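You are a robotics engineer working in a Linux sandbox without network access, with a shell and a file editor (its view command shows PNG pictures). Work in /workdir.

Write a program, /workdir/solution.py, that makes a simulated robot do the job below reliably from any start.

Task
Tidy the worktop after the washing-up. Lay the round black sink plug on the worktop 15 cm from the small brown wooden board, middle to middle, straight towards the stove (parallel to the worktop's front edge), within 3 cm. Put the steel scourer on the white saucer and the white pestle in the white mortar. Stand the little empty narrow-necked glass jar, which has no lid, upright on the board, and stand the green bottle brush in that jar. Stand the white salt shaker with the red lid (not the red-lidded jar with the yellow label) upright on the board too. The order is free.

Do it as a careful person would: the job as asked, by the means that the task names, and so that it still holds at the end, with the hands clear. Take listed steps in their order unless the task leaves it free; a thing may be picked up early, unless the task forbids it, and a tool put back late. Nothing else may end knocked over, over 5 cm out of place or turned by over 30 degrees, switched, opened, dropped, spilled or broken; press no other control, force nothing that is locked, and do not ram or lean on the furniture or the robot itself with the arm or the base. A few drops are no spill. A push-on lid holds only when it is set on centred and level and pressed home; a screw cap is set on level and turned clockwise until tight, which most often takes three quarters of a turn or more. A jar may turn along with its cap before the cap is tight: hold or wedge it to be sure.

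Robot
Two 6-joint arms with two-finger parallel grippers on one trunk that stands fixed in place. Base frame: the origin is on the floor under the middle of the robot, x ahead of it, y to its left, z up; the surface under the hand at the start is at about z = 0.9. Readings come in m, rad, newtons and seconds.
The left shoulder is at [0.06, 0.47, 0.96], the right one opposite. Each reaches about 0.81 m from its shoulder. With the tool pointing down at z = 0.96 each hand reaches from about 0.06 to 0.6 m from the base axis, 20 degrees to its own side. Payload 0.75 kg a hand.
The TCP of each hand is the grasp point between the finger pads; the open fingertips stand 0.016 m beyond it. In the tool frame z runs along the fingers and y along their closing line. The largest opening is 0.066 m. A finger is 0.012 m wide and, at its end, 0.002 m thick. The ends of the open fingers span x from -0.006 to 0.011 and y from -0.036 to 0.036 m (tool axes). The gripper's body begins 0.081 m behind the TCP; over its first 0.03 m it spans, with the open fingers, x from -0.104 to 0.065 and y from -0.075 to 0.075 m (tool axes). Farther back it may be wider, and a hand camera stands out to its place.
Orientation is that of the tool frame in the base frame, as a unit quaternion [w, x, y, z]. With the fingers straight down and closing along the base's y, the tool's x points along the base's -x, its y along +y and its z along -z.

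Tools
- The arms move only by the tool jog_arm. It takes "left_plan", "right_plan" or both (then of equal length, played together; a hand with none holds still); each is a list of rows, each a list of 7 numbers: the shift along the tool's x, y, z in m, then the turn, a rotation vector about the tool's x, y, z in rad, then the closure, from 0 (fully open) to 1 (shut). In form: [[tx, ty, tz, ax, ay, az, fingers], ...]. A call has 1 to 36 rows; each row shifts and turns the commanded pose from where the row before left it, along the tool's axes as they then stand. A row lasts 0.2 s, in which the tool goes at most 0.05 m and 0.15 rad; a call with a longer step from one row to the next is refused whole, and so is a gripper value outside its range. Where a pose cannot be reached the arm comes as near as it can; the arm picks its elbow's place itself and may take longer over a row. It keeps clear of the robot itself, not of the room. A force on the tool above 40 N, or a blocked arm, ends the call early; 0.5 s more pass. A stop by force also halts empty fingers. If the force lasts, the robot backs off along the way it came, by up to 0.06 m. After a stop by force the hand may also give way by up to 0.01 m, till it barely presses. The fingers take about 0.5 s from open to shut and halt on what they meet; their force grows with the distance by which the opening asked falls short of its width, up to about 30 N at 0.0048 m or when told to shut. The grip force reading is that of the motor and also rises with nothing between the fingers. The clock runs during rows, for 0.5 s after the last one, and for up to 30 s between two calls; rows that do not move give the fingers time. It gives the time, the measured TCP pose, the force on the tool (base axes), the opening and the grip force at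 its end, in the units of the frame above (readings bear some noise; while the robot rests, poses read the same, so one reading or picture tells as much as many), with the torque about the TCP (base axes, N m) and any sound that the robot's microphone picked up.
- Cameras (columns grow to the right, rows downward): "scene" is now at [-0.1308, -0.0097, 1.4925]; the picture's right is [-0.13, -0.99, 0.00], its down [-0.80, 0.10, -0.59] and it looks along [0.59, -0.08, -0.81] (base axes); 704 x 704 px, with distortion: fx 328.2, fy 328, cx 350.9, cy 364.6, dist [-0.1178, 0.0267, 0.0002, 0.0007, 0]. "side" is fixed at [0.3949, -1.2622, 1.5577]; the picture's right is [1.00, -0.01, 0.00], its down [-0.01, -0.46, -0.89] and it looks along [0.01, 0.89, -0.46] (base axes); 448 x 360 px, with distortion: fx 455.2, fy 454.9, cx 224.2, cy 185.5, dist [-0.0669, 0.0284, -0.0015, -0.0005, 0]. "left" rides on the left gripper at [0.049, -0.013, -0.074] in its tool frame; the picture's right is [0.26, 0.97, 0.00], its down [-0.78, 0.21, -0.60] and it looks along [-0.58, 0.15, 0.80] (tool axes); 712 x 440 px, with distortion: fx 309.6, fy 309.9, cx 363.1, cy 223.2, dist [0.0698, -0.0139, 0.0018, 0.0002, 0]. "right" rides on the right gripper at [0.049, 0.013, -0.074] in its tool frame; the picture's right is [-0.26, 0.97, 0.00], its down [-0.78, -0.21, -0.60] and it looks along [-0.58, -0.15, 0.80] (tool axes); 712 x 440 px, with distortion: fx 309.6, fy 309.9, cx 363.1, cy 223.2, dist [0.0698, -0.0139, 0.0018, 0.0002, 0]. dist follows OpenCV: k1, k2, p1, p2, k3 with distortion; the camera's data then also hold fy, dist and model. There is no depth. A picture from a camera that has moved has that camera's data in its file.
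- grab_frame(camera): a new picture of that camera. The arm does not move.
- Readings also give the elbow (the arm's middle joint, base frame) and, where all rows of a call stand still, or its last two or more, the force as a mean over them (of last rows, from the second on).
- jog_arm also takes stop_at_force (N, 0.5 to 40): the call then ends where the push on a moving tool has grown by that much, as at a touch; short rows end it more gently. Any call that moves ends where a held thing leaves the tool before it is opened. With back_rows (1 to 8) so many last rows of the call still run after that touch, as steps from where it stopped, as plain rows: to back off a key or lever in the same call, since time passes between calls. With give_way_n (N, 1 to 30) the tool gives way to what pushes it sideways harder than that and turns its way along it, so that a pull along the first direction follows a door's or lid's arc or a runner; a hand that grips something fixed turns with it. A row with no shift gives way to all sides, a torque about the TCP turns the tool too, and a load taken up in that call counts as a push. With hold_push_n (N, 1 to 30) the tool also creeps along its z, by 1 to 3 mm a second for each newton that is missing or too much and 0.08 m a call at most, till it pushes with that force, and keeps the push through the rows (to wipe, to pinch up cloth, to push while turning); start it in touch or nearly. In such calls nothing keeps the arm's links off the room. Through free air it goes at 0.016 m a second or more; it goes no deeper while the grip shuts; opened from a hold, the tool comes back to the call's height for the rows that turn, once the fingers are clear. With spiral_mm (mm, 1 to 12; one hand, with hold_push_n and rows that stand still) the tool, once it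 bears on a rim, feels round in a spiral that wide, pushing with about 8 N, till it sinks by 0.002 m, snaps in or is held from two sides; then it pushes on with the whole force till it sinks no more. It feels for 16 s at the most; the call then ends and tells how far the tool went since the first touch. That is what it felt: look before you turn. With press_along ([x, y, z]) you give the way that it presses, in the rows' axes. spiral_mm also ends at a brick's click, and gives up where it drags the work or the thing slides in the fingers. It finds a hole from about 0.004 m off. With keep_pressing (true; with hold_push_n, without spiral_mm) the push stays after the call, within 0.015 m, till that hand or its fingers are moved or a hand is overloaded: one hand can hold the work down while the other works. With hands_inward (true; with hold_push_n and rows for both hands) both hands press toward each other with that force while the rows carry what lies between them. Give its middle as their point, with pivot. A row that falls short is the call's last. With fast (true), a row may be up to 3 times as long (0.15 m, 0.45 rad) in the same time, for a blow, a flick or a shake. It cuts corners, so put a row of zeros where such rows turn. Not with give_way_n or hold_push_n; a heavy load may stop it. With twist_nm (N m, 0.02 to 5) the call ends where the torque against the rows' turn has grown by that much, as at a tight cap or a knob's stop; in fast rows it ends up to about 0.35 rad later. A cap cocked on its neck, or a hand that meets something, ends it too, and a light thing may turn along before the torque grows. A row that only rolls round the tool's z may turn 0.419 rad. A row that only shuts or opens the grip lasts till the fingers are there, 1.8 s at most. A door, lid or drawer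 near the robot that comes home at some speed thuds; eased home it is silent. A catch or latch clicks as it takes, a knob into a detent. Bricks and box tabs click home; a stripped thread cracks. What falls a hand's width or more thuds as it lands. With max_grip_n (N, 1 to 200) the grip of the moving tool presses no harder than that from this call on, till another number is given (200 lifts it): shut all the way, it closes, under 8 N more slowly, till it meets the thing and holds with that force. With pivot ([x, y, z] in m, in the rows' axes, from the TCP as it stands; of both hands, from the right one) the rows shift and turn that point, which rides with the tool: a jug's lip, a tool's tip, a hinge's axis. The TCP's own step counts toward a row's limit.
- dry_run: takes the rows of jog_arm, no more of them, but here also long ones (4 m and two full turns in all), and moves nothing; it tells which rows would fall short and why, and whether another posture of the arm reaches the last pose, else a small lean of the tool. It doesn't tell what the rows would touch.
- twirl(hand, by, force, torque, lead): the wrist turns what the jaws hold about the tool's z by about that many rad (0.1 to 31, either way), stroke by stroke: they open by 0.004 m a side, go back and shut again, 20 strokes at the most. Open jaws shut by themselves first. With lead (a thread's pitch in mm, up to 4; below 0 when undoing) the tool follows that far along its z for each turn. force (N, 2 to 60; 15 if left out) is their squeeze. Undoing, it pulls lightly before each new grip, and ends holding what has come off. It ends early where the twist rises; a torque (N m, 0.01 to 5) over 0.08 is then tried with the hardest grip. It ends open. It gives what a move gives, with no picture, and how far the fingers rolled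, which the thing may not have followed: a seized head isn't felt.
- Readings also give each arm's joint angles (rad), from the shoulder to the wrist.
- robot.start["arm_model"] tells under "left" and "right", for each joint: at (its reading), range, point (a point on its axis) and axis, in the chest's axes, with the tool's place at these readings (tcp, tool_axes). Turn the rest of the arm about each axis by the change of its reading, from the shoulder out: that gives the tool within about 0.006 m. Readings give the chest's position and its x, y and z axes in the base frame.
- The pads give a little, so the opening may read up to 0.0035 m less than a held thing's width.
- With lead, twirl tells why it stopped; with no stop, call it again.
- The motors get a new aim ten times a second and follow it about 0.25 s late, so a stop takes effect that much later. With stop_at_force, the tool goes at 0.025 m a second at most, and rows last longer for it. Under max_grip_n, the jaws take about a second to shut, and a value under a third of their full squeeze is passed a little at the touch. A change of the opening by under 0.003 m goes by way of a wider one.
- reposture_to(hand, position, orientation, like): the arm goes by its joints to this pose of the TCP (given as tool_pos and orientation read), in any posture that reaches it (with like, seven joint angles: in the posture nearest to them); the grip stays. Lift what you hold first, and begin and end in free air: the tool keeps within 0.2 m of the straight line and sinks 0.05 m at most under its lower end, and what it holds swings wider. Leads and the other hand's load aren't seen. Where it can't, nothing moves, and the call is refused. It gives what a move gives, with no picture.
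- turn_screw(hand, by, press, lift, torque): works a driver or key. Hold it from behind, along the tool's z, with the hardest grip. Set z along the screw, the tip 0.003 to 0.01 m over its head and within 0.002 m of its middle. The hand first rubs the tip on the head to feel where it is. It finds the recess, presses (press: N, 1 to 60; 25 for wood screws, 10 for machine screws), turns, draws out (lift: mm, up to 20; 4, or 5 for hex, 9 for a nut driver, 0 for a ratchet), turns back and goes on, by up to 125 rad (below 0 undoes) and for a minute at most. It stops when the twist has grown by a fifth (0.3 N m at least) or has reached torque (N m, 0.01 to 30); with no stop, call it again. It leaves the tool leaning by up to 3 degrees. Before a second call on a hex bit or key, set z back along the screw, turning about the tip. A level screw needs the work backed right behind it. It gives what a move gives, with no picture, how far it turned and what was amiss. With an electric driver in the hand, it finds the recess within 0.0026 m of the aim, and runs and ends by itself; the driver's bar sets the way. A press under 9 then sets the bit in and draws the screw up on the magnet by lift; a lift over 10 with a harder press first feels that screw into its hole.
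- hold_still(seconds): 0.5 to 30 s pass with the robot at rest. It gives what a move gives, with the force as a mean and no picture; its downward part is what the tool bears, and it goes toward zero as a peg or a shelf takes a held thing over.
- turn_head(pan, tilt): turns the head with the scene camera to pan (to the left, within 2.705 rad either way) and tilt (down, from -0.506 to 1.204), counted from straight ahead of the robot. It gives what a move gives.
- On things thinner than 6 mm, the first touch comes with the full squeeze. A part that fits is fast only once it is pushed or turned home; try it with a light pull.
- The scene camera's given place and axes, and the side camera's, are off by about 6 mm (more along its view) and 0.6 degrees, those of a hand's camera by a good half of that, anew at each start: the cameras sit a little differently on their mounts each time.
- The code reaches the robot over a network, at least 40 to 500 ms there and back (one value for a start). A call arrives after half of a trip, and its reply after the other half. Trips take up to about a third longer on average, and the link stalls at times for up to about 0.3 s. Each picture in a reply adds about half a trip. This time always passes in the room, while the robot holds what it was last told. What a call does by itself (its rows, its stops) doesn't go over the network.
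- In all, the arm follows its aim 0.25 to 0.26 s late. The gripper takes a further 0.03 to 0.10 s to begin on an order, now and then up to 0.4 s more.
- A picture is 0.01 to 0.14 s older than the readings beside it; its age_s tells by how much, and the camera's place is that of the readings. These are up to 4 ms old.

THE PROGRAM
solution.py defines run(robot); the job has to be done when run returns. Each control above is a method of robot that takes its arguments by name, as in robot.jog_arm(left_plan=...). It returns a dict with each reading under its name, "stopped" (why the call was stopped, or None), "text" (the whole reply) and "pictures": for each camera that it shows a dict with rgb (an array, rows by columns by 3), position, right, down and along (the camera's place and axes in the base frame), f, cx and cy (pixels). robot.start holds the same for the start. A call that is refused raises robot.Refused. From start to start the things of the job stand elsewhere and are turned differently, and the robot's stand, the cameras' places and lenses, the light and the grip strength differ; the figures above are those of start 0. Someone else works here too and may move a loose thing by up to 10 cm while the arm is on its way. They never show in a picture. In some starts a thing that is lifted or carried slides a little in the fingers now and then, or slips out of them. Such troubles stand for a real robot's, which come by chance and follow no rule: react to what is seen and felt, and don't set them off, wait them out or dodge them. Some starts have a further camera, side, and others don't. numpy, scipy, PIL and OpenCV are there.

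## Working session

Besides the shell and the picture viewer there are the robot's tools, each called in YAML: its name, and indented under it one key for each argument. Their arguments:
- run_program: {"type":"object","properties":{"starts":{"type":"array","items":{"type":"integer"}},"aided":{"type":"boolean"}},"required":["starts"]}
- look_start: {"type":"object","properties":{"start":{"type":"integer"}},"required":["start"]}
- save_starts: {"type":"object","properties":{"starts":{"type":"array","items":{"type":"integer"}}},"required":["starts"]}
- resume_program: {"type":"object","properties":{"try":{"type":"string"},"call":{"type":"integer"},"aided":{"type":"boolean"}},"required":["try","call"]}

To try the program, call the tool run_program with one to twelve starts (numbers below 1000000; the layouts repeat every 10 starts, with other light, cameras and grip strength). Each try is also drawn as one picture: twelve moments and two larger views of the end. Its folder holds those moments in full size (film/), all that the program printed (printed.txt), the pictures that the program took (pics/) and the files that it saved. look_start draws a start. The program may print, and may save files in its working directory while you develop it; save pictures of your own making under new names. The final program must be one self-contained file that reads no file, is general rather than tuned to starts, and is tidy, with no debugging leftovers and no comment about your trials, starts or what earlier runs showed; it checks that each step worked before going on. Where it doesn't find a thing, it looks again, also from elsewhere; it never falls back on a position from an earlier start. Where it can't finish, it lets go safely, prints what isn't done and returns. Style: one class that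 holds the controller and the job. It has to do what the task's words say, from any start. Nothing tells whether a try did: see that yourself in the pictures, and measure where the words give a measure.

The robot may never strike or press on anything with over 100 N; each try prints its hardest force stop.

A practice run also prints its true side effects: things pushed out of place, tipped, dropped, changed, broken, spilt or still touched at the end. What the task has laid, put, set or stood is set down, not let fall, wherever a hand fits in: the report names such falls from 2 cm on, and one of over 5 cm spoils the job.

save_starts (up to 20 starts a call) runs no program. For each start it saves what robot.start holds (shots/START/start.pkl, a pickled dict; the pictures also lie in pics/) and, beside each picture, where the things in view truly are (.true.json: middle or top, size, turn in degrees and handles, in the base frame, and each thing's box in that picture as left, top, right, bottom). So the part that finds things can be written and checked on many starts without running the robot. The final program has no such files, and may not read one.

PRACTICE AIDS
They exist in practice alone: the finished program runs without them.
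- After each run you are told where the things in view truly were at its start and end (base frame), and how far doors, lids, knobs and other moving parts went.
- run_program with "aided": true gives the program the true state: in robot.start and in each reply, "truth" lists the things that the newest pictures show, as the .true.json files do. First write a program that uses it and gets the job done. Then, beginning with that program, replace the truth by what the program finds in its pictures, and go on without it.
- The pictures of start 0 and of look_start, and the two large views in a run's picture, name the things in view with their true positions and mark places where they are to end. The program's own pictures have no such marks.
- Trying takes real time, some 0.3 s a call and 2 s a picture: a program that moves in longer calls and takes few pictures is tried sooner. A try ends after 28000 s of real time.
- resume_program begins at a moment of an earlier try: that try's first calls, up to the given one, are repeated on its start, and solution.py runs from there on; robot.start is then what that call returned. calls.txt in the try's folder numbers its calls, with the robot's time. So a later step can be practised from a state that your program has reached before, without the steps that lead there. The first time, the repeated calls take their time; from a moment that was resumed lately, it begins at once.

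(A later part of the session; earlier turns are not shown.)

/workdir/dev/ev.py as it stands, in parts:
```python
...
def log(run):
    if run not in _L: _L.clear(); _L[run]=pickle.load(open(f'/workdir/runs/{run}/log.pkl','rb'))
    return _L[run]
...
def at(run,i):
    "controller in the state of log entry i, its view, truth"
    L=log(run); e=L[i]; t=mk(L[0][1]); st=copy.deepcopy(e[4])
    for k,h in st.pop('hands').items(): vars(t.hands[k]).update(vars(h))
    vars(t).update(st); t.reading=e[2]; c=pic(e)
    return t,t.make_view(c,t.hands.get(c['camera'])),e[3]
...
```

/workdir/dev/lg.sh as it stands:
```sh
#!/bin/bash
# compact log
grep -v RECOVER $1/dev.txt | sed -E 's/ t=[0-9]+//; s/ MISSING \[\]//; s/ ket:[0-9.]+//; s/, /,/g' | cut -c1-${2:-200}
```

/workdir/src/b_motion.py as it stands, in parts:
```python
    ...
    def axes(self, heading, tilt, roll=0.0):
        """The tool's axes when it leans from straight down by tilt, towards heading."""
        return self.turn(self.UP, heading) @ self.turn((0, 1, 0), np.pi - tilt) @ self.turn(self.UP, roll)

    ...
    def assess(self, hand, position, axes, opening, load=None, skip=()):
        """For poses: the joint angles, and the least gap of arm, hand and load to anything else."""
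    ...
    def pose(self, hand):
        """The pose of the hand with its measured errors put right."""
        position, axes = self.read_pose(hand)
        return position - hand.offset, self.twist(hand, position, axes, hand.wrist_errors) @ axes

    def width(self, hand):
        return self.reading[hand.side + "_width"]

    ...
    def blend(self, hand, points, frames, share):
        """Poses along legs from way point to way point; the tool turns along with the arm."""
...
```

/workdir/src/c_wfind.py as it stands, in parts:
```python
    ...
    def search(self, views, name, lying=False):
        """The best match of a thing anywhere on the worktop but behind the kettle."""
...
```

```bash
cd /workdir; python3 dev/sm.py runs/012_start* | grep -v "no clear way" | cut -c1-190; dev/lg.sh runs/012_start100 200 | grep -B8 -m1 "SETBACK"; grep -h "END cpu" runs/012*/dev.txt | tr '\n' ';'
```

```text
runs/012_start100
  20 scourer l t0.50 c0.2 |.90[1,1,0] |.77[4,1,0] |.58[-7,3,0] <7,-7,12 #12> n14,16 w54/11 PUT c0.0 n16,20 z20/11[7,-4,-3] z20/10
  78 plug r t0.30 c0.0 |.80[1,3,0] |.78[0,2,1] |.64[-1,2,2] <0,0,11 #20> w11/1 PUT c0.0 n8,24 z12/0[3,-2,2] z12/0
  115 pestle r t0.70 c1.4 |.95[4,2,0] |.81[3,1,1] |.69[3,2,3] <-2,0,-5 #28> w16/1 PUT(relay) c0.0 n8,13 z62/1[-4,9,9] z62/0
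  145 pestle l t0.80 c0.0 |.72[4,0,-1] |.66[5,-2,-1] |.53[5,-1,2] <-2,0,-6 #35> w14/1 PUT c0.1 n10,11 z74/1[9,0,3] z74/0
  182 shaker r t0.80 c0.1 |.44[5,2,2] |.50[2,1,2] |.47[2,1,2] <0,0,-4 #43> w42/1 PUT c0.0 n13,10 z68/0[1,3,2] z68/0
  219 jar r t0.70 c0.1 |.42[7,1,0] |.38[6,1,0] |.43[5,2,1] <-4,1,-10 #51> w40/1 PUT c0.0 n9,15 z58/0[-1,3,-1] z58/0
  257 brush r t1.85 c1.8 |.56[12,-10,-3] |.48[12,-3,-3] |.45[11,-3,-3] <0,-2,24 #59> n4,29 w8/89 PUT c1.3 s s s s n13,18 z112/1[6,0,-4] z112/6
runs/012_start101
  20 scourer l t0.30 c0.0 |.89[9,4,0] |.83[6,6,0] |.68[7,6,0] <-1,-1,17 #12> n8,18 w52/11 PUT c0.0 n15,23 z20/11[4,5,-5] z20/10
  69 plug r t0.40 c0.1 |.73[3,5,-1] |.73[3,4,1] |.60[3,3,2] <0,0,14 #20> w11/1 PUT c0.0 n10,16 z12/0[6,2,8] z12/0
  106 pestle l t0.80 c0.0 |.72[12,5,-1] |.57[15,5,-2] |.55[11,5,1] <1,-1,-9 #28> w16/1 PUT c0.1 n15,12 z75/3[13,4,1] z74/0
  150 shaker l t0.90 c0.1 |.39[10,4,0] |.55[9,5,-1] |.37[8,6,-2] <2,0,-4 #36> w41/2 PUT c0.0 n8,11 z70/6[6,8,8] z68/0
  185 jar l t0.80 c0.1 |.60[13,5,0] |.50[11,6,0] |.42[17,1,-1] <-7,1,0 #44> w37/1 PUT c0.0 n12,12 z58/0[14,3,-2] z58/0
  225 brush r t1.85 c1.6 |.56[3,1,-3] |.58[4,0,-3] |.50[3,-4,-3] <-3,-2,27 #52> n3,26 w8/88 PUT c1.3 s s s s n13,12 z112/3[9,2,-4] z112/5
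runs/012_start102
  20 scourer l t0.40 c0.2 |.90[-1,-5,0] |.85[-1,-5,0] |.72[6,-10,0] <-8,1,19 #12> n6,15 w60/11 PUT c0.0 n13,25 z20/11[11,-8,2] z20/10
  68 plug r t0.50 c0.3 |.78[-6,-6,-1] |.74[-7,-8,1] |.57[-7,-7,2] <-2,2,15 #20> w11/2 PUT c0.1 n12,21 z12/0[-4,-8,3] z12/0
  107 pestle l t0.80 c0.0 |.76[-8,-7,1] |.63[-9,-6,2] |.58[-12,-4,4] <2,-1,-9 #28> w17/0 PUT c0.1 n17,11 z75/3[-11,-3,3] z54/58
  155 jar l t0.80 c0.1 |.50[-8,-4,1] |.63[-8,-4,1] |.51[-8,-4,1] <0,1,-3 #36> w39/2 PUT c0.0 n16,11 z58/0[-8,-6,2] z58/0
  196 shaker l t0.90 c0.5 |.57[-9,-4,0] |.69[-9,-3,0] |.39[-9,-3,0] <0,1,-4 #44> w42/1 PUT c0.8 n9,5 z83/1[-5,-4,0] z68/0
  233 brush r t1.85 c1.6 |.57[2,-24,-3] |.53[2,-24,-3] |.55[1,-25,-3] <-2,-4,25 #52> n2,29 w8/88 PUT c1.3 s s s s n14,13 z112/2[-1,-5,-6] z112/5
runs/012_start103
  20 scourer l t0.50 c0.2 |.85[3,-1,0] |.80[5,-2,0] |.60[6,-2,0] <2,0,19 #12> n7,24
      42 t=87 STOP jog_arm stopped in row 3 (left hand): the held thing left the tool; the commanded pose is now the measured one w58/10 PUT c0.0 n14,16 z20/10[5,0,-4] z20/10
  72 plug l t0.50 c0.2 |.71[6,4,-2] |.77[3,4,1] |.63[1,4,2] <0,-2,12 #20> w11/1 PUT c0.0 n10,16 z12/0[0,6,2] z12/0
  111 pestle l t0.80 c0.0 |.75[10,6,0] |.60[5,8,2] |.56[2,9,6] <0,0,-10 #28> w15/1 PUT c0.1 n8,11 z74/1[4,7,6] z74/0
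  146 jar l t0.80 c0.1 |.70[9,8,1] |.65[9,7,1] |.40[10,7,5] <-8,1,-10 #36> w40/0 PUT c0.0 n13,10 z58/0[6,7,5] z58/0
  188 shaker l t1.00 c1.2 |.53[11,7,0] |.54[13,6,-1] |.37[15,6,-1] <0,1,-2 #44> w42/1 PUT c1.2 n15,9 z69/3[10,9,0] z68/0
  228 brush r t1.85 c1.6 |.42[7,1,-3] |.51[5,-3,-3] |.49[4,-1,-3] <3,-4,24 #52> n6,23 w8/88 PUT c1.3 s s s s s s s s s n13,10 z112/2[9,7,0] z112/4
runs/012_start104
  20 scourer l t0.30 c0.0 |.89[2,0,0] |.83[5,1,0] |.73[10,-3,0] <-5,0,19 #12> n7,14
      38 t=84 STOP jog_arm stopped in row 3 (left hand): the held thing left the tool; the commanded pose is now the measured one w57/10 PUT c0.0 n14,19 z20/7[12,-7,0] z20/10
  68 plug r t0.60 c0.4 |.74[0,1,-1] |.69[0,-2,1] |.46[-1,-4,5] <0,-1,12 #20> w10/0 PUT c0.0 n12,18 z13/2[-3,-3,1] z12/0
  106 pestle l t0.90 c0.1 |.76[-2,2,0] |.62[-4,3,3] |.62[-7,7,4] <3,0,-9 #28> w16/0 PUT c0.0 n11,12 z75/2[-9,10,1] z74/0
  147 jar r t0.70 c0.1 |.40[2,0,0] |.40[3,0,0] |.39[1,-2,2] <1,-2,-10 #36> w40/0 PUT c0.0 n14,15 z58/0[1,-2,1] z58/0
  190 shaker r t0.90 c0.4 |.51[1,0,0] |.55[1,0,0] |.45[0,1,0] <1,1,-5 #44> w41/0 PUT c0.9 n12,13 z68/1[2,7,9] z68/0
  226 brush r t1.85 c1.4 |.35[-5,17,-3] |.35[-6,18,-3] |.31[-6,12,-3] <-6,-3,26 #52> n8,29 w8/88 PUT c1.3 s s s s n13,14 z112/2[7,-2,-3] z112/7
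runs/012_start105
  20 scourer l t0.30 c0.0 |.87[4,-4,0] |.87[1,-3,0] |.77[6,-5,0] <-4,0,18 #12> n8,16 w58/8 PUT c0.0 n13,20 z20/10[11,-4,0] z21/1
  72 plug l t0.70 c0.4 |.80[3,-7,0] |.73[2,-5,0] |.49[1,-4,1] <0,-1,15 #20> w11/0 PUT c0.2 n11,13 z12/0[1,-3,0] z12/0
  112 pestle l t0.80 c0.0 |.81[0,-8,1] |.76[0,-7,2] |.69[-3,-5,3] <2,0,-10 #28> w17/1 PUT c0.1 n9,10 z75/2[-1,-4,3] z74/0
  150 jar l t0.80 c0.1 |.55[0,-8,1] |.55[-1,-8,1] |.55[0,-8,1] <0,0,-5 #36> w40/1 PUT c0.0 n10,11 z58/0[0,-8,-1] z58/0
  187 shaker l t1.10 c1.0 |.33[22,-3,0] |.51[17,-1,0] |.40[20,-3,2] <-5,0,-2 #44> w41/1 PUT c1.6 n17,9 z69/3[19,-7,0] z68/0
  229 brush r t1.85 c1.8 |.52[2,-4,-3] |.55[1,-2,-3] |.49[-1,2,-3] <4,-4,24 #52> n6,24 w8/88 PUT c1.3 s s s s n13,10 z112/0[3,-4,-3] z112/0
runs/012_start106
  20 scourer l t0.30 c0.0 |.94[2,-6,0] |.92[3,-7,0] |.79[5,-9,0] <-4,0,14 #12> n8,18 w53/11 PUT c0.0 n14,24 z20/11[11,-4,0] z20/2
  72 plug r t0.70 c0.7 |.71[-1,0,-2] |.67[0,-2,0] |.46[-1,-3,1] <1,1,13 #20> w11/1 PUT c0.1 n12,15 z12/0[-3,-4,3] z12/0
  113 pestle l t0.80 c0.0 |.90[4,0,1] |.75[4,1,2] |.68[0,3,4] <3,0,-11 #28> w16/1 PUT c0.1 n18,12 z75/2[1,5,3] z74/0
  161 shaker l t0.90 c0.1 |.64[1,2,1] |.66[0,2,1] |.53[0,2,2] <1,-2,-5 #36> w42/2 PUT c0.0 n12,5 z73/1[-2,0,2] z68/0
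  201 jar r t0.70 c0.5 |.56[2,-1,1] |.52[1,-2,1] |.45[1,-3,0] <2,0,-4 #44> w39/1 PUT c0.0 n12,14 z58/0[2,-3,-2] z58/0
  237 brush r t1.65 c1.0 |.39[-2,-1,-3] |.40[-2,1,-3] |.40[-2,2,-3] <-1,-3,24 #52> n4,23 w8/88 PUT c0.9 s s s s n12,11 z112/0[3,-1,1] z112/2
runs/012_start107
  20 scourer l t0.30 c0.0 |.96[1,1,0] |.90[2,2,0] |.86[1,1,0] <0,-2,18 #12> n8,20 w61/12 PUT c0.0 n13,25 z20/8[1,0,-2] z20/10
  70 plug l t0.70 c0.4 |.80[-3,-5,-1] |.74[-4,-5,0] |.54[-4,-4,1] <0,-1,16 #20> w11/2 PUT c0.4 n9,8 z12/1[-5,-3,2] z12/0
  107 pestle l t0.80 c0.0 |.87[-10,-8,1] |.72[-8,-8,1] |.70[-10,-7,3] <2,0,-7 #28> w17/1 PUT c0.1 n17,14 z75/3[-9,-8,2] z74/0
  155 shaker l t0.90 c0.1 |.54[-9,-8,0] |.54[-9,-9,0] |.46[-9,-8,0] <1,1,-4 #36> w42/1 PUT c0.0 n18,10 z68/1[-7,-7,0] z68/0
  197 jar r t0.80 c0.2 |.53[-5,-5,-1] |.49[-6,-5,-1] |.44[-7,-5,0] <1,2,-5 #44> w39/1 PUT c0.0 n11,10 z58/1[-8,-6,-1] z58/0
  233 brush r t1.85 c1.8 |.58[-2,-18,-3] |.56[-4,-23,-3] |.56[-6,-24,-3] <0,-2,26 #52> n3,23 w8/88 PUT c1.3 s s s s s n12,10 z112/2[-3,-6,-1] z112/6
runs/012_start108
  20 scourer l t0.30 c0.0 |.87[4,-10,0] |.79[3,-11,0] |.57[7,-17,0] <-4,-2,20 #12> n7,15 w60/9 PUT c0.0 n13,20 z19/9[12,-15,3] z20/10
  71 plug r t0.40 c0.4 |.76[-1,-8,0] |.76[-1,-9,1] |.61[0,-9,2] <-1,-1,15 #20> w11/1 PUT c0.1 n14,20 z12/0[-1,-9,0] z12/0
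  112 pestle l t0.80 c0.0 |.79[-5,-11,2] |.69[-7,-8,3] |.65[-8,-7,5] <1,0,-6 #28> w14/1 PUT c0.1 n10,12 z74/1[-4,-4,4] z74/0
  146 shaker l t0.90 c0.1 |.59[-9,-10,1] |.65[-6,-11,1] |.49[-7,-11,1] <1,0,-5 #36> w42/1 PUT c0.1 n10,10 z68/0[-10,-11,2] z68/0
  180 jar l t0.90 c0.5 |.37[-6,-9,0] |.40[-2,-14,2] |.42[-3,-12,3] <1,2,-7 #44> w40/1 PUT c0.0 n10,10 z58/0[-9,-15,3] z58/0
  219 brush r t1.85 c1.9 |.55[-8,-3,-3] |.55[-8,-4,-3] |.46[-8,-14,-3] <-9,-2,25 #52> n6,22 w8/88 PUT c1.3 s s s s s n13,12 z112/1[2,-9,-3] z111/8
runs/012_start109
  20 scourer l t0.30 c0.0 |.90[1,-6,0] |.84[1,-3,0] |.72[6,-9,0] <-8,0,20 #12> n7,15 w58/15 PUT c0.0 n13,25 z19/14[7,-5,1] z19/14
  70 plug r t0.40 c0.1 |.76[1,0,-1] |.75[1,-2,0] |.64[1,-3,1] <0,-1,14 #20> w11/1 PUT c0.0 n12,21 z12/0[0,-3,2] z12/0
  110 pestle l t0.80 c0.0 |.79[1,1,1] |.65[4,1,0] |.63[5,2,2] <0,2,-4 #28> w15/1 PUT c0.1 n14,12 z74/1[6,6,2] z74/0
  148 shaker l t0.90 c0.1 |.60[4,1,0] |.66[5,1,0] |.43[5,2,1] <1,0,-5 #36> w42/1 PUT c0.0 n17,9 z68/0[9,-3,2] z68/0
  191 jar r t0.70 c0.1 |.50[4,-1,1] |.44[3,-2,1] |.37[2,-3,1] <0,-1,-5 #44> w40/2 PUT c0.0 n8,14 z58/0[4,-3,3] z58/0
  223 brush r t1.85 c1.6 |.49[1,5,-3] |.46[0,-5,-3] |.45[0,3,-3] <9,-3,22 #52> n5,26 w8/89 PUT c1.3 s s s s n13,14 z112/0[4,-2,-3] z112/0
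runs/012_start112
  20 scourer l t0.50 c0.2 |.89[-1,-8,0] |.84[0,-7,0] |.54[3,-15,1] <-6,-3,19 #12> n7,18 w59/11 PUT c0.0 n13,23 z20/11[16,-10,2] z19/14
  69 plug r t0.60 c0.3 |.75[-4,4,0] |.69[-4,3,0] |.52[-6,1,2] <4,-1,13 #20> w10/1 PUT c0.0 n12,21 z12/0[-3,2,3] z12/0
  108 pestle l t0.80 c0.0 |.70[5,1,1] |.59[5,2,2] |.51[4,3,4] <-1,1,-8 #28> w15/1 PUT c0.1 n15,10 z75/2[5,4,3] z74/0
  151 jar l t0.80 c0.1 |.52[1,0,1] |.64[0,2,2] |.55[1,2,1] <3,0,-4 #36> w41/2 PUT c0.0 n17,9 z58/0[-2,0,2] z58/0
  196 shaker l t1.00 c0.4 |.55[3,-1,0] |.57[3,0,1] |.34[3,-1,0] <-2,0,-5 #44> w43/1 PUT c0.7 n18,6 z68/0[5,0,-2] z68/0
  240 brush r t1.85 c1.6 |.48[7,-11,-3] |.50[5,-4,-3] |.55[5,-10,-3] <-6,-4,27 #52> n4,24 w8/90 PUT c1.3 s s s s s n13,12 z112/2[1,-2,-3] z112/4
runs/012_start113
  20 scourer l t0.30 c0.3 |.93[3,3,0] |.90[1,4,0] |.75[5,1,0] <-6,1,18 #12> n9,17 w58/10 PUT c0.0 n15,22 z20/10[9,2,-3] z20/10
  73 plug l t0.50 c0.2 |.81[3,1,-1] |.86[1,0,-1] |.72[-1,-1,1] <-4,-1,12 #20> w11/2 PUT c0.0 n10,14 z12/0[-1,-2,2] z12/0
  112 pestle l t0.80 c0.0 |.69[15,4,0] |.70[11,6,2] |.61[10,6,5] <-1,-2,-8 #28> w16/1 PUT c0.1 n11,11 z74/1[12,5,5] z74/0
  153 shaker l t1.00 c1.8 |.58[14,7,0] |.53[15,6,1] |.35[17,5,1] <0,1,-2 #36> w42/1 PUT c0.7 n6,9 z68/0[23,12,9] z68/0
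  190 jar l t0.80 c0.1 |.62[18,6,1] |.59[24,2,1] |.50[17,5,-1] <7,0,-9 #44> w40/1 PUT c0.0 n17,12 z58/0[17,9,-1] z58/0
  237 brush r t1.75 c1.3 |.35[8,-1,-3] |.47[6,-6,-3] |.47[4,-4,-3] <3,-3,23 #52> n5,22 w8/88 PUT c1.0 s s s s s s s s s n10,8 z112/2[8,0,4] z112/1
276 PUT brush True cost 1.3 [365.5,-203.9,917.0]
285 #63  sight tip-mouth [24.2,-5.9,22.9] axis [-0.016  0.011  1.   ] mid-jar [22.7,-4.8,209.9] true [21.0,-4.0,213.0] 1
290 #65  sight tip-mouth [-2.0,1.1,20.1] axis [-0.011  0.012  1.   ] mid-jar [-3.0,2.2,207.0] true [-4.0,3.0,210.0] 1
292 #67  sight tip-mouth [-2.1,0.9,19.6] axis [-0.012  0.014  1.   ] mid-jar [-3.2,2.2,206.6] true [-4.0,3.0,210.0] 1
297 #69  sight tip-mouth [1.1,0.3,7.1] axis [-0.017  0.007  1.   ] mid-jar [-0.4,1.0,194.0] true [-2.0,2.0,197.0] 1
314    steps [2.6,3.1,2.7,2.7,4.0,2.6,3.0,2.7,3.7,2.6,0.3,0.5,0.2,-0.4] F [-10,-9,-10,-10,-10,-10,-9,-9,-10,-9,-10,-11,-14,-18,2]
315 #70   touch width 0.0078 truth [0.358,-0.205,1.012] 1 err [6,0,-4]
319 #71   placed width 0.0488 truth [0.357,-0.198,1.012] 6 err 
320 SETBACK there is no clear way for the right arm
320 t=443 END cpu 120;290 t=435 END cpu 40;297 t=441 END cpu 42;325 t=514 END cpu 43;299 t=453 END cpu 42;301 t=381 END cpu 41;297 t=367 END cpu 41;303 t=457 END cpu 40;294 t=367 END cpu 45;289 t=411 END cpu 40;311 t=399 END cpu 45;328 t=437 END cpu 43;
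```

```bash
cd /workdir; for s in 102 106 101; do dev/lg.sh runs/012_start$s 200 | grep -A2 "PUT shaker"; done; dev/lg.sh runs/012_start103 200 | grep sight;  dev/lg.sh runs/012_start113 200 | grep sight; cat > dev/t31.py <<'E'
from ev import *
L=log('012_start100')
t,v,T=at('012_start100',71)
h=t.hands['right']; p,R=t.pose(h); print(p.round(3),R.round(2),t.reading['right_joint angles'])
a,g=t.assess(h,p[None],R[None],t.width(h)); print(a.round(2),g)
for n in t.things:
    print(n,t.things[n].foot.round(3),t.assess(h,p[None],R[None],t.width(h),skip=[o for o in t.things if o!=n])[1].round(3))
t,v,T=at('012_start100',70)
h=t.hands['right']; p,R=t.pose(h); a,g=t.assess(h,p[None],R[None],t.width(h)); print(p.round(3),a.round(2),g)
E
cd dev; python3 t31.py
```

```text
211 PUT shaker True cost 0.8 [371.1,-27.3,912.0]
226    steps [1.9,0.9,2.7,0.8,2.0,2.0,0.3,0.7,0.8,2.1] F [-1,-1,-1,-2,-2,-3,-4,-3,-5,-5,5]
227 #47   touch width 0.0422 truth [0.375,-0.023,0.983] 1 err [-5,-4,0]
176 PUT shaker True cost 0.0 [451.3,-64.3,912.0]
194    steps [2.1,1.6,1.0,1.1,1.1,1.7,0.2,1.1,4.1,1.3,-0.4,-0.6,2.3] F [0,0,-1,0,-1,-1,-3,-2,-2,-2,-3,-4,-5,4]
195 #39   touch width 0.0422 truth [0.453,-0.063,0.973] 1 err [-2,0,2]
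165 PUT shaker True cost 0.0 [447.9,-75.6,912.0]
178    steps [3.7,3.8,2.1,3.6,2.6,0.8,-0.1,-0.1,0.1] F [-6,-6,-6,-6,-6,-5,-7,-11,-11,-2]
179 #39   touch width 0.0414 truth [0.442,-0.086,0.97] 6 err [6,8,8]
261 #56  sight tip-mouth [45.0,-9.7,24.2] axis [-0.046  0.027  0.999] mid-jar [40.6,-7.1,211.0] true [35.0,-6.0,211.0] 1
266 #58  sight tip-mouth [-2.9,4.1,16.8] axis [-0.042  0.017  0.999] mid-jar [-6.8,5.7,203.7] true [-10.0,7.0,206.0] 1
271 #60  sight tip-mouth [0.8,-1.5,24.3] axis [-0.05   0.021  0.999] mid-jar [-3.9,0.5,211.2] true [-8.0,2.0,212.0] 1
273 #62  sight tip-mouth [1.8,-3.0,25.6] axis [-0.053  0.026  0.998] mid-jar [-3.3,-0.5,212.4] true [-8.0,2.0,213.0] 1
278 #64  sight tip-mouth [-5.7,3.0,12.6] axis [-0.02   0.004  1.   ] mid-jar [-7.6,3.4,199.5] true [-10.0,3.0,198.0] 1
282 #66  sight tip-mouth [2.3,-1.5,6.0] axis [-0.025  0.007  1.   ] mid-jar [-0.1,-0.9,193.0] true [-4.0,0.0,193.0] 1
287 #68  sight tip-mouth [0.5,-3.5,0.7] axis [-0.034  0.043  0.998] mid-jar [-2.8,0.7,187.6] true [-7.0,3.0,189.0] 1
291 #70  sight tip-mouth [-3.5,3.7,7.8] axis [-0.016  0.027  1.   ] mid-jar [-5.0,6.2,194.7] true [-9.0,8.0,195.0] 1
295 #72  sight tip-mouth [-1.0,1.9,8.1] axis [-0.012  0.025  1.   ] mid-jar [-2.2,4.3,195.0] true [-4.0,5.0,195.0] 1
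269 #56  sight tip-mouth [38.6,-12.8,27.0] axis [-0.045  0.001  0.999] mid-jar [34.4,-12.6,213.9] true [33.0,-12.0,209.0] 3
274 #58  sight tip-mouth [-5.3,3.6,13.9] axis [-0.002 -0.019  1.   ] mid-jar [-5.5,1.8,200.8] true [-6.0,2.0,197.0] 2
279 #60  sight tip-mouth [3.8,-2.8,22.4] axis [-0.004 -0.013  1.   ] mid-jar [3.4,-4.1,209.4] true [1.0,-2.0,208.0] 2
284 #62  sight tip-mouth [-0.6,2.0,29.5] axis [-0.016 -0.031  0.999] mid-jar [-2.1,-0.9,216.5] true [-4.0,0.0,213.0] 2
289 #64  sight tip-mouth [0.1,0.6,24.1] axis [-0.024 -0.04   0.999] mid-jar [-2.2,-3.3,211.0] true [-3.0,-3.0,209.0] 4
291 #66  sight tip-mouth [5.4,-4.7,20.7] axis [-0.178  0.093  0.98 ] mid-jar [-11.5,4.1,205.8] true [-3.0,-3.0,208.0] 3
296 #68  sight tip-mouth [-3.6,6.0,15.6] axis [ 0.132 -0.139  0.981] mid-jar [9.0,-7.2,200.8] true [11.0,-9.0,201.0] 13
300 #70  sight tip-mouth [-0.1,-4.3,6.2] axis [0.031 0.006 0.999] mid-jar [2.8,-3.6,193.1] true [1.0,-3.0,190.0] 2
303 #72  sight tip-mouth [1.0,-0.2,9.2] axis [0.029 0.006 1.   ] mid-jar [3.7,0.4,196.2] true [1.0,1.0,193.0] 2
[ 0.279 -0.255  1.015] [[ 0.2  -0.65  0.73]
 [ 0.15  0.76  0.63]
 [-0.97 -0.02  0.25]] [0.892, 0.04, 0.0, 2.948, 0.122, -1.714, -0.122]
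[[ 0.89 -0.    2.96  0.17 -1.64 -0.05]] [-1.]
board [ 0.402 -0.202  0.9  ] [-1.]
kettle [ 0.475 -0.525  0.9  ] [-1.]
saucer [0.364 0.186 0.9  ] [-1.]
mortar [0.57  0.242 0.9  ] [-1.]
scourer [0.357 0.185 0.908] [-1.]
plug [ 0.404 -0.345  0.9  ] [-1.]
pestle [0.57  0.242 0.912] [-1.]
shaker [ 0.451 -0.205  0.912] [-1.]
spice jar [ 0.726 -0.085  0.9  ] [-1.]
jar [ 0.366 -0.204  0.912] [-1.]
brush [ 0.366 -0.204  0.917] [-1.]
[ 0.333 -0.209  1.04 ] [[ 0.82  0.02  2.71  0.1  -1.44 -0.05]] [-0.0116]
```

```bash
cd /workdir; cat > dev/t32.py <<'E'
import re,glob,ast,numpy as np
Z={'shaker':.968,'jar':.958,'pestle':.974,'plug':.912,'scourer':.92,'brush':1.012}
rows=[]
for f in sorted(glob.glob('/workdir/runs/01[0-9]_*/dev.txt')):
    L=open(f).read().split('\n'); n=None
    for i,l in enumerate(L):
        m=re.search(r'PUT (\w+) (\w+)',l)
        if m: n=m.group(1) if m.group(2)=='True' else None
        if 'steps' in l and 'touch' in L[i+1] and n:
            s,F=map(ast.literal_eval,re.findall(r'\[[^\]]*\]',l)); z=ast.literal_eval(re.findall(r'\[[^\]]*\]',L[i+1])[0])[2]; e=ast.literal_eval(re.findall(r'\[[^\]]*\]',L[i+1])[1])
            rows.append((n,round((z-Z[n])*1000),e[2],s[-4:-1],round(sum(s[-4:-1]),1),F[-2]-F[-5],s[:-4],f[14:26]))
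for n in Z:
    R=[r for r in rows if r[0]==n]; print(n,len(R),'sum3',np.percentile([r[4] for r in R],[0,50,90,100]).round(1),'dF',np.percentile([r[5] for r in R],[0,50,90,100]),'errz',np.percentile([r[2] for r in R],[0,50,100]))
for r in rows:
    if r[1]>2 or r[4]>1.4: print(r)
E
python3 dev/t32.py; cat > dev/t31.py <<'E'
from ev import *
t,v,T=at('012_start100',71)
h=t.hands['right']; p,R=t.pose(h)
goal=h.shoulder+(0.22,0,0.25); G=t.axes(0,.25)
for v in ([0,0,.1],[0,0,.2],[0,-.05,.1]):
    P,A=t.blend(h,np.array([p,p+v,goal]),np.array([R,R,G]),np.linspace(0,1,6)); a,g=t.assess(h,P,A,t.width(h)); print(np.c_[a,g*100].round(2))
E
cd dev; python3 t31.py
```

```text
shaker 24 sum3 [-0.2  0.7  1.6  2. ] dF [-6. -4. -2. -1.] errz [-3.  2. 12.]
jar 25 sum3 [-0.2  0.8  1.7  2. ] dF [-9. -5. -4. -3.] errz [-2.  1.  6.]
pestle 24 sum3 [-0.1  0.3  1.1  1.2] dF [-7. -5. -3. -3.] errz [0. 3. 6.]
plug 26 sum3 [0.2 1.  1.8 2. ] dF [-16.  -11.   -3.5   0. ] errz [-2.  2.  8.]
scourer 23 sum3 [0.1 0.7 1.7 2.9] dF [-17.  -13.  -10.2  -8. ] errz [-5.  0.  5.]
brush 24 sum3 [0.3 0.7 1.5 1.6] dF [-8.  -4.  -2.3 -2. ] errz [-6. -2.  4.]
('plug', 0, 2, [1.3, 0.3, 0.3], 1.9, -12, [1.2, 2.4, 0.7, 2.1, 3.1, 3.2, 3.1, 3.5, 2.8], '010_start1/d')
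('shaker', 0, -2, [1.1, 0.2, 0.2], 1.5, -1, [1.7, 3.0, 3.1, 3.1, 3.7, 3.1, 3.8, 2.2], '010_start1/d')
('plug', 0, 4, [1.3, 0.1, 0.2], 1.6, -11, [1.0, 2.8, 2.7, 3.4, 3.0, 2.8, 3.0, 3.4], '010_start2/d')
('brush', 0, -2, [1.0, 0.3, 0.2], 1.5, -3, [3.8, 2.5, 3.4, 3.6, 2.5, 3.5, 2.6, 3.4, 2.8], '010_start2/d')
('scourer', 5, 5, [1.5, 0.0, 0.2], 1.7, -12, [3.1, 3.3, 2.9, 3.2, 2.7, 1.6, 1.9], '011_start12/')
('jar', 0, 2, [1.2, 0.5, 0.3], 2.0, -6, [1.9, 0.4, 1.2, 0.9, 2.6, 3.2, 2.5, 3.0, 3.0, 3.6], '011_start14/')
('scourer', 0, 0, [1.2, 0.4, 0.0], 1.6, -14, [3.2, 3.2, 3.6, 2.6, 2.6, 3.0, 2.7, 2.6, 3.2, 3.1], '011_start15/')
('jar', 0, -1, [1.1, -0.1, 0.6], 1.6, -5, [3.4, 3.0, 2.7, 3.0, 3.1, 3.2, 2.7, 3.5], '011_start26/')
('scourer', -1, 4, [1.7, 0.9, 0.3], 2.9, -15, [3.7, 2.4, 3.2, 2.1, 3.6, 3.2, 2.5, 3.4, 1.7, 1.2], '011_start8/d')
('brush', 0, 1, [1.0, 0.2, 0.4], 1.6, -5, [3.1, 2.9, 3.2, 2.5, 2.9, 4.4, 2.3, 3.6], '011_start8/d')
('shaker', 0, 2, [1.2, 0.5, 0.3], 2.0, -3, [1.8, 0.8, 0.1, 1.4, 2.7, 2.1, 3.2, 3.4, 3.4, 2.8], '012_start100')
('plug', 0, 8, [1.1, 0.5, 0.1], 1.7, -9, [1.3, 1.5, 1.2, 0.9, 2.5, 3.0, 3.4], '012_start101')
('brush', 0, -4, [0.9, 0.3, 0.4], 1.6, -4, [2.7, 3.3, 2.7, 3.2, 3.4, 2.7, 2.7, 2.7, 3.8, 3.4], '012_start101')
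('shaker', 15, 0, [0.3, 0.7, 0.8], 1.8, -1, [1.9, 0.9, 2.7, 0.8, 2.0, 2.0], '012_start102')
('jar', 0, 5, [0.8, 0.5, 0.3], 1.6, -5, [1.2, 0.0, 0.5, 0.1, 1.1, 2.5, 2.6, 3.1, 3.6, 2.5], '012_start103')
('scourer', 0, 0, [1.1, 1.0, 0.2], 2.3, -12, [1.6, 2.7, 2.0, 2.9, 3.2, 3.2, 3.3, 2.6, 3.4, 2.6, 2.8], '012_start104')
('plug', 1, 1, [1.3, 0.1, 0.4], 1.8, -10, [0.5, 0.6, 3.4, 3.7, 2.7, 3.2, 2.7, 3.0, 2.7], '012_start104')
('jar', 0, 1, [-0.1, 1.1, 0.5], 1.5, -6, [1.1, 1.3, 1.5, 0.8, 2.6, 3.3, 3.0, 3.2, 3.4, 2.6, 1.7], '012_start104')
('brush', 0, -3, [1.1, 0.2, 0.2], 1.5, -5, [2.2, 4.2, 2.8, 2.7, 1.6, 2.9, 3.8, 3.1, 3.1, 2.2], '012_start105')
('plug', 0, 3, [1.3, 0.3, 0.4], 2.0, -8, [0.7, 2.9, 3.3, 3.0, 2.7, 3.2, 2.5, 2.6, 3.9], '012_start106')
('shaker', 5, 2, [1.3, -0.4, -0.6], 0.3, -3, [2.1, 1.6, 1.0, 1.1, 1.1, 1.7, 0.2, 1.1, 4.1], '012_start106')
('plug', 0, 2, [0.9, 0.5, 0.1], 1.5, -13, [0.4, 1.5, 1.8, 3.5, 2.9, 3.5, 2.5, 3.7, 2.5], '012_start109')
('jar', 0, 3, [0.5, 0.7, 0.5], 1.7, -6, [2.8, 2.9, 3.5, 2.7, 1.8], '012_start109')
('jar', 0, 2, [0.7, 0.8, 0.2], 1.7, -3, [0.5, 2.2, 1.1, -0.5, 1.0, 1.5, -0.4, 0.8, 2.3, 3.1, 3.3, 2.6, 3.3, 2.4], '012_start112')
('shaker', 0, -2, [0.3, 0.4, 1.0], 1.7, -2, [0.6, 0.9, 1.3, 1.2, -1.0, 0.6, 0.9, 1.5, 3.6, 2.0, 3.3, 2.6, 2.8, 3.3, 2.8], '012_start112')
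[[   0.89   -0.      2.96    0.17   -1.64   -0.05 -100.  ]
 [   0.89   -0.17    2.95    0.17   -1.46   -0.08    4.98]
 [   0.89   -0.32    2.93    0.18   -1.3    -0.11    5.51]
 [   0.89   -0.45    2.9     0.19   -1.14   -0.14    5.51]
 [   0.89   -0.56    2.86    0.2    -1.     -0.17    5.51]
 [   0.89   -0.64    2.82    0.22   -0.87   -0.21    5.57]
 [   0.89   -0.64    2.82    0.22   -0.87   -0.21    5.57]
 [   0.81   -0.99    2.65    1.43   -0.2    -1.44 -100.  ]
 [   0.66   -1.02    2.39   -0.3     0.6     0.29   11.57]
 [   0.45   -0.9     2.11   -0.1     1.06    0.1    13.28]
 [   0.22   -0.71    1.82   -0.03    1.47    0.03   11.78]
 [   0.     -0.49    1.53    0.      1.85   -0.     11.68]]
[[   0.89   -0.      2.96    0.17   -1.64   -0.05 -100.  ]
 [   0.89   -0.32    2.93    0.18   -1.3    -0.11    5.51]
 [   0.89   -0.56    2.86    0.2    -1.     -0.17    5.51]
 [   0.89   -0.71    2.77    0.25   -0.76   -0.24    6.17]
 [   0.89   -0.79    2.66    0.32   -0.57   -0.33    8.64]
 [   0.89   -0.84    2.54    0.43   -0.42   -0.46   11.93]
 [   0.89   -0.84    2.54    0.43   -0.42   -0.46   11.93]
 [   0.81   -0.98    2.38   -0.72    0.3     0.68   12.93]
 [   0.66   -0.96    2.17   -0.24    0.76    0.22   14.63]
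 [   0.45   -0.85    1.95   -0.1     1.17    0.09   13.69]
 [   0.22   -0.68    1.73   -0.03    1.53    0.03   12.12]
 [   0.     -0.49    1.53    0.      1.85   -0.     11.68]]
[[   0.89   -0.      2.96    0.17   -1.64   -0.05 -100.  ]
 [   0.82   -0.19    2.97    0.11   -1.46   -0.06 -100.  ]
 [   0.75   -0.39    2.97    0.04   -1.27   -0.04 -100.  ]
 [   0.67   -0.57    2.96   -0.04   -1.07    0.01 -100.  ]
 [   0.59   -0.72    2.93   -0.15   -0.9     0.11    8.13]
 [   0.49   -0.84    2.89   -0.31   -0.76    0.26    8.75]
 [   0.49   -0.84    2.89   -0.31   -0.76    0.26    8.75]
 [   0.36   -1.11    2.68    1.3     0.24   -1.32   11.02]
 [   0.29   -1.07    2.41    0.28    0.64   -0.29   13.86]
 [   0.23   -0.92    2.12    0.08    1.07   -0.09   12.29]
 [   0.13   -0.72    1.82    0.02    1.47   -0.03   11.48]
 [   0.     -0.49    1.53   -0.      1.85    0.     11.68]]
```

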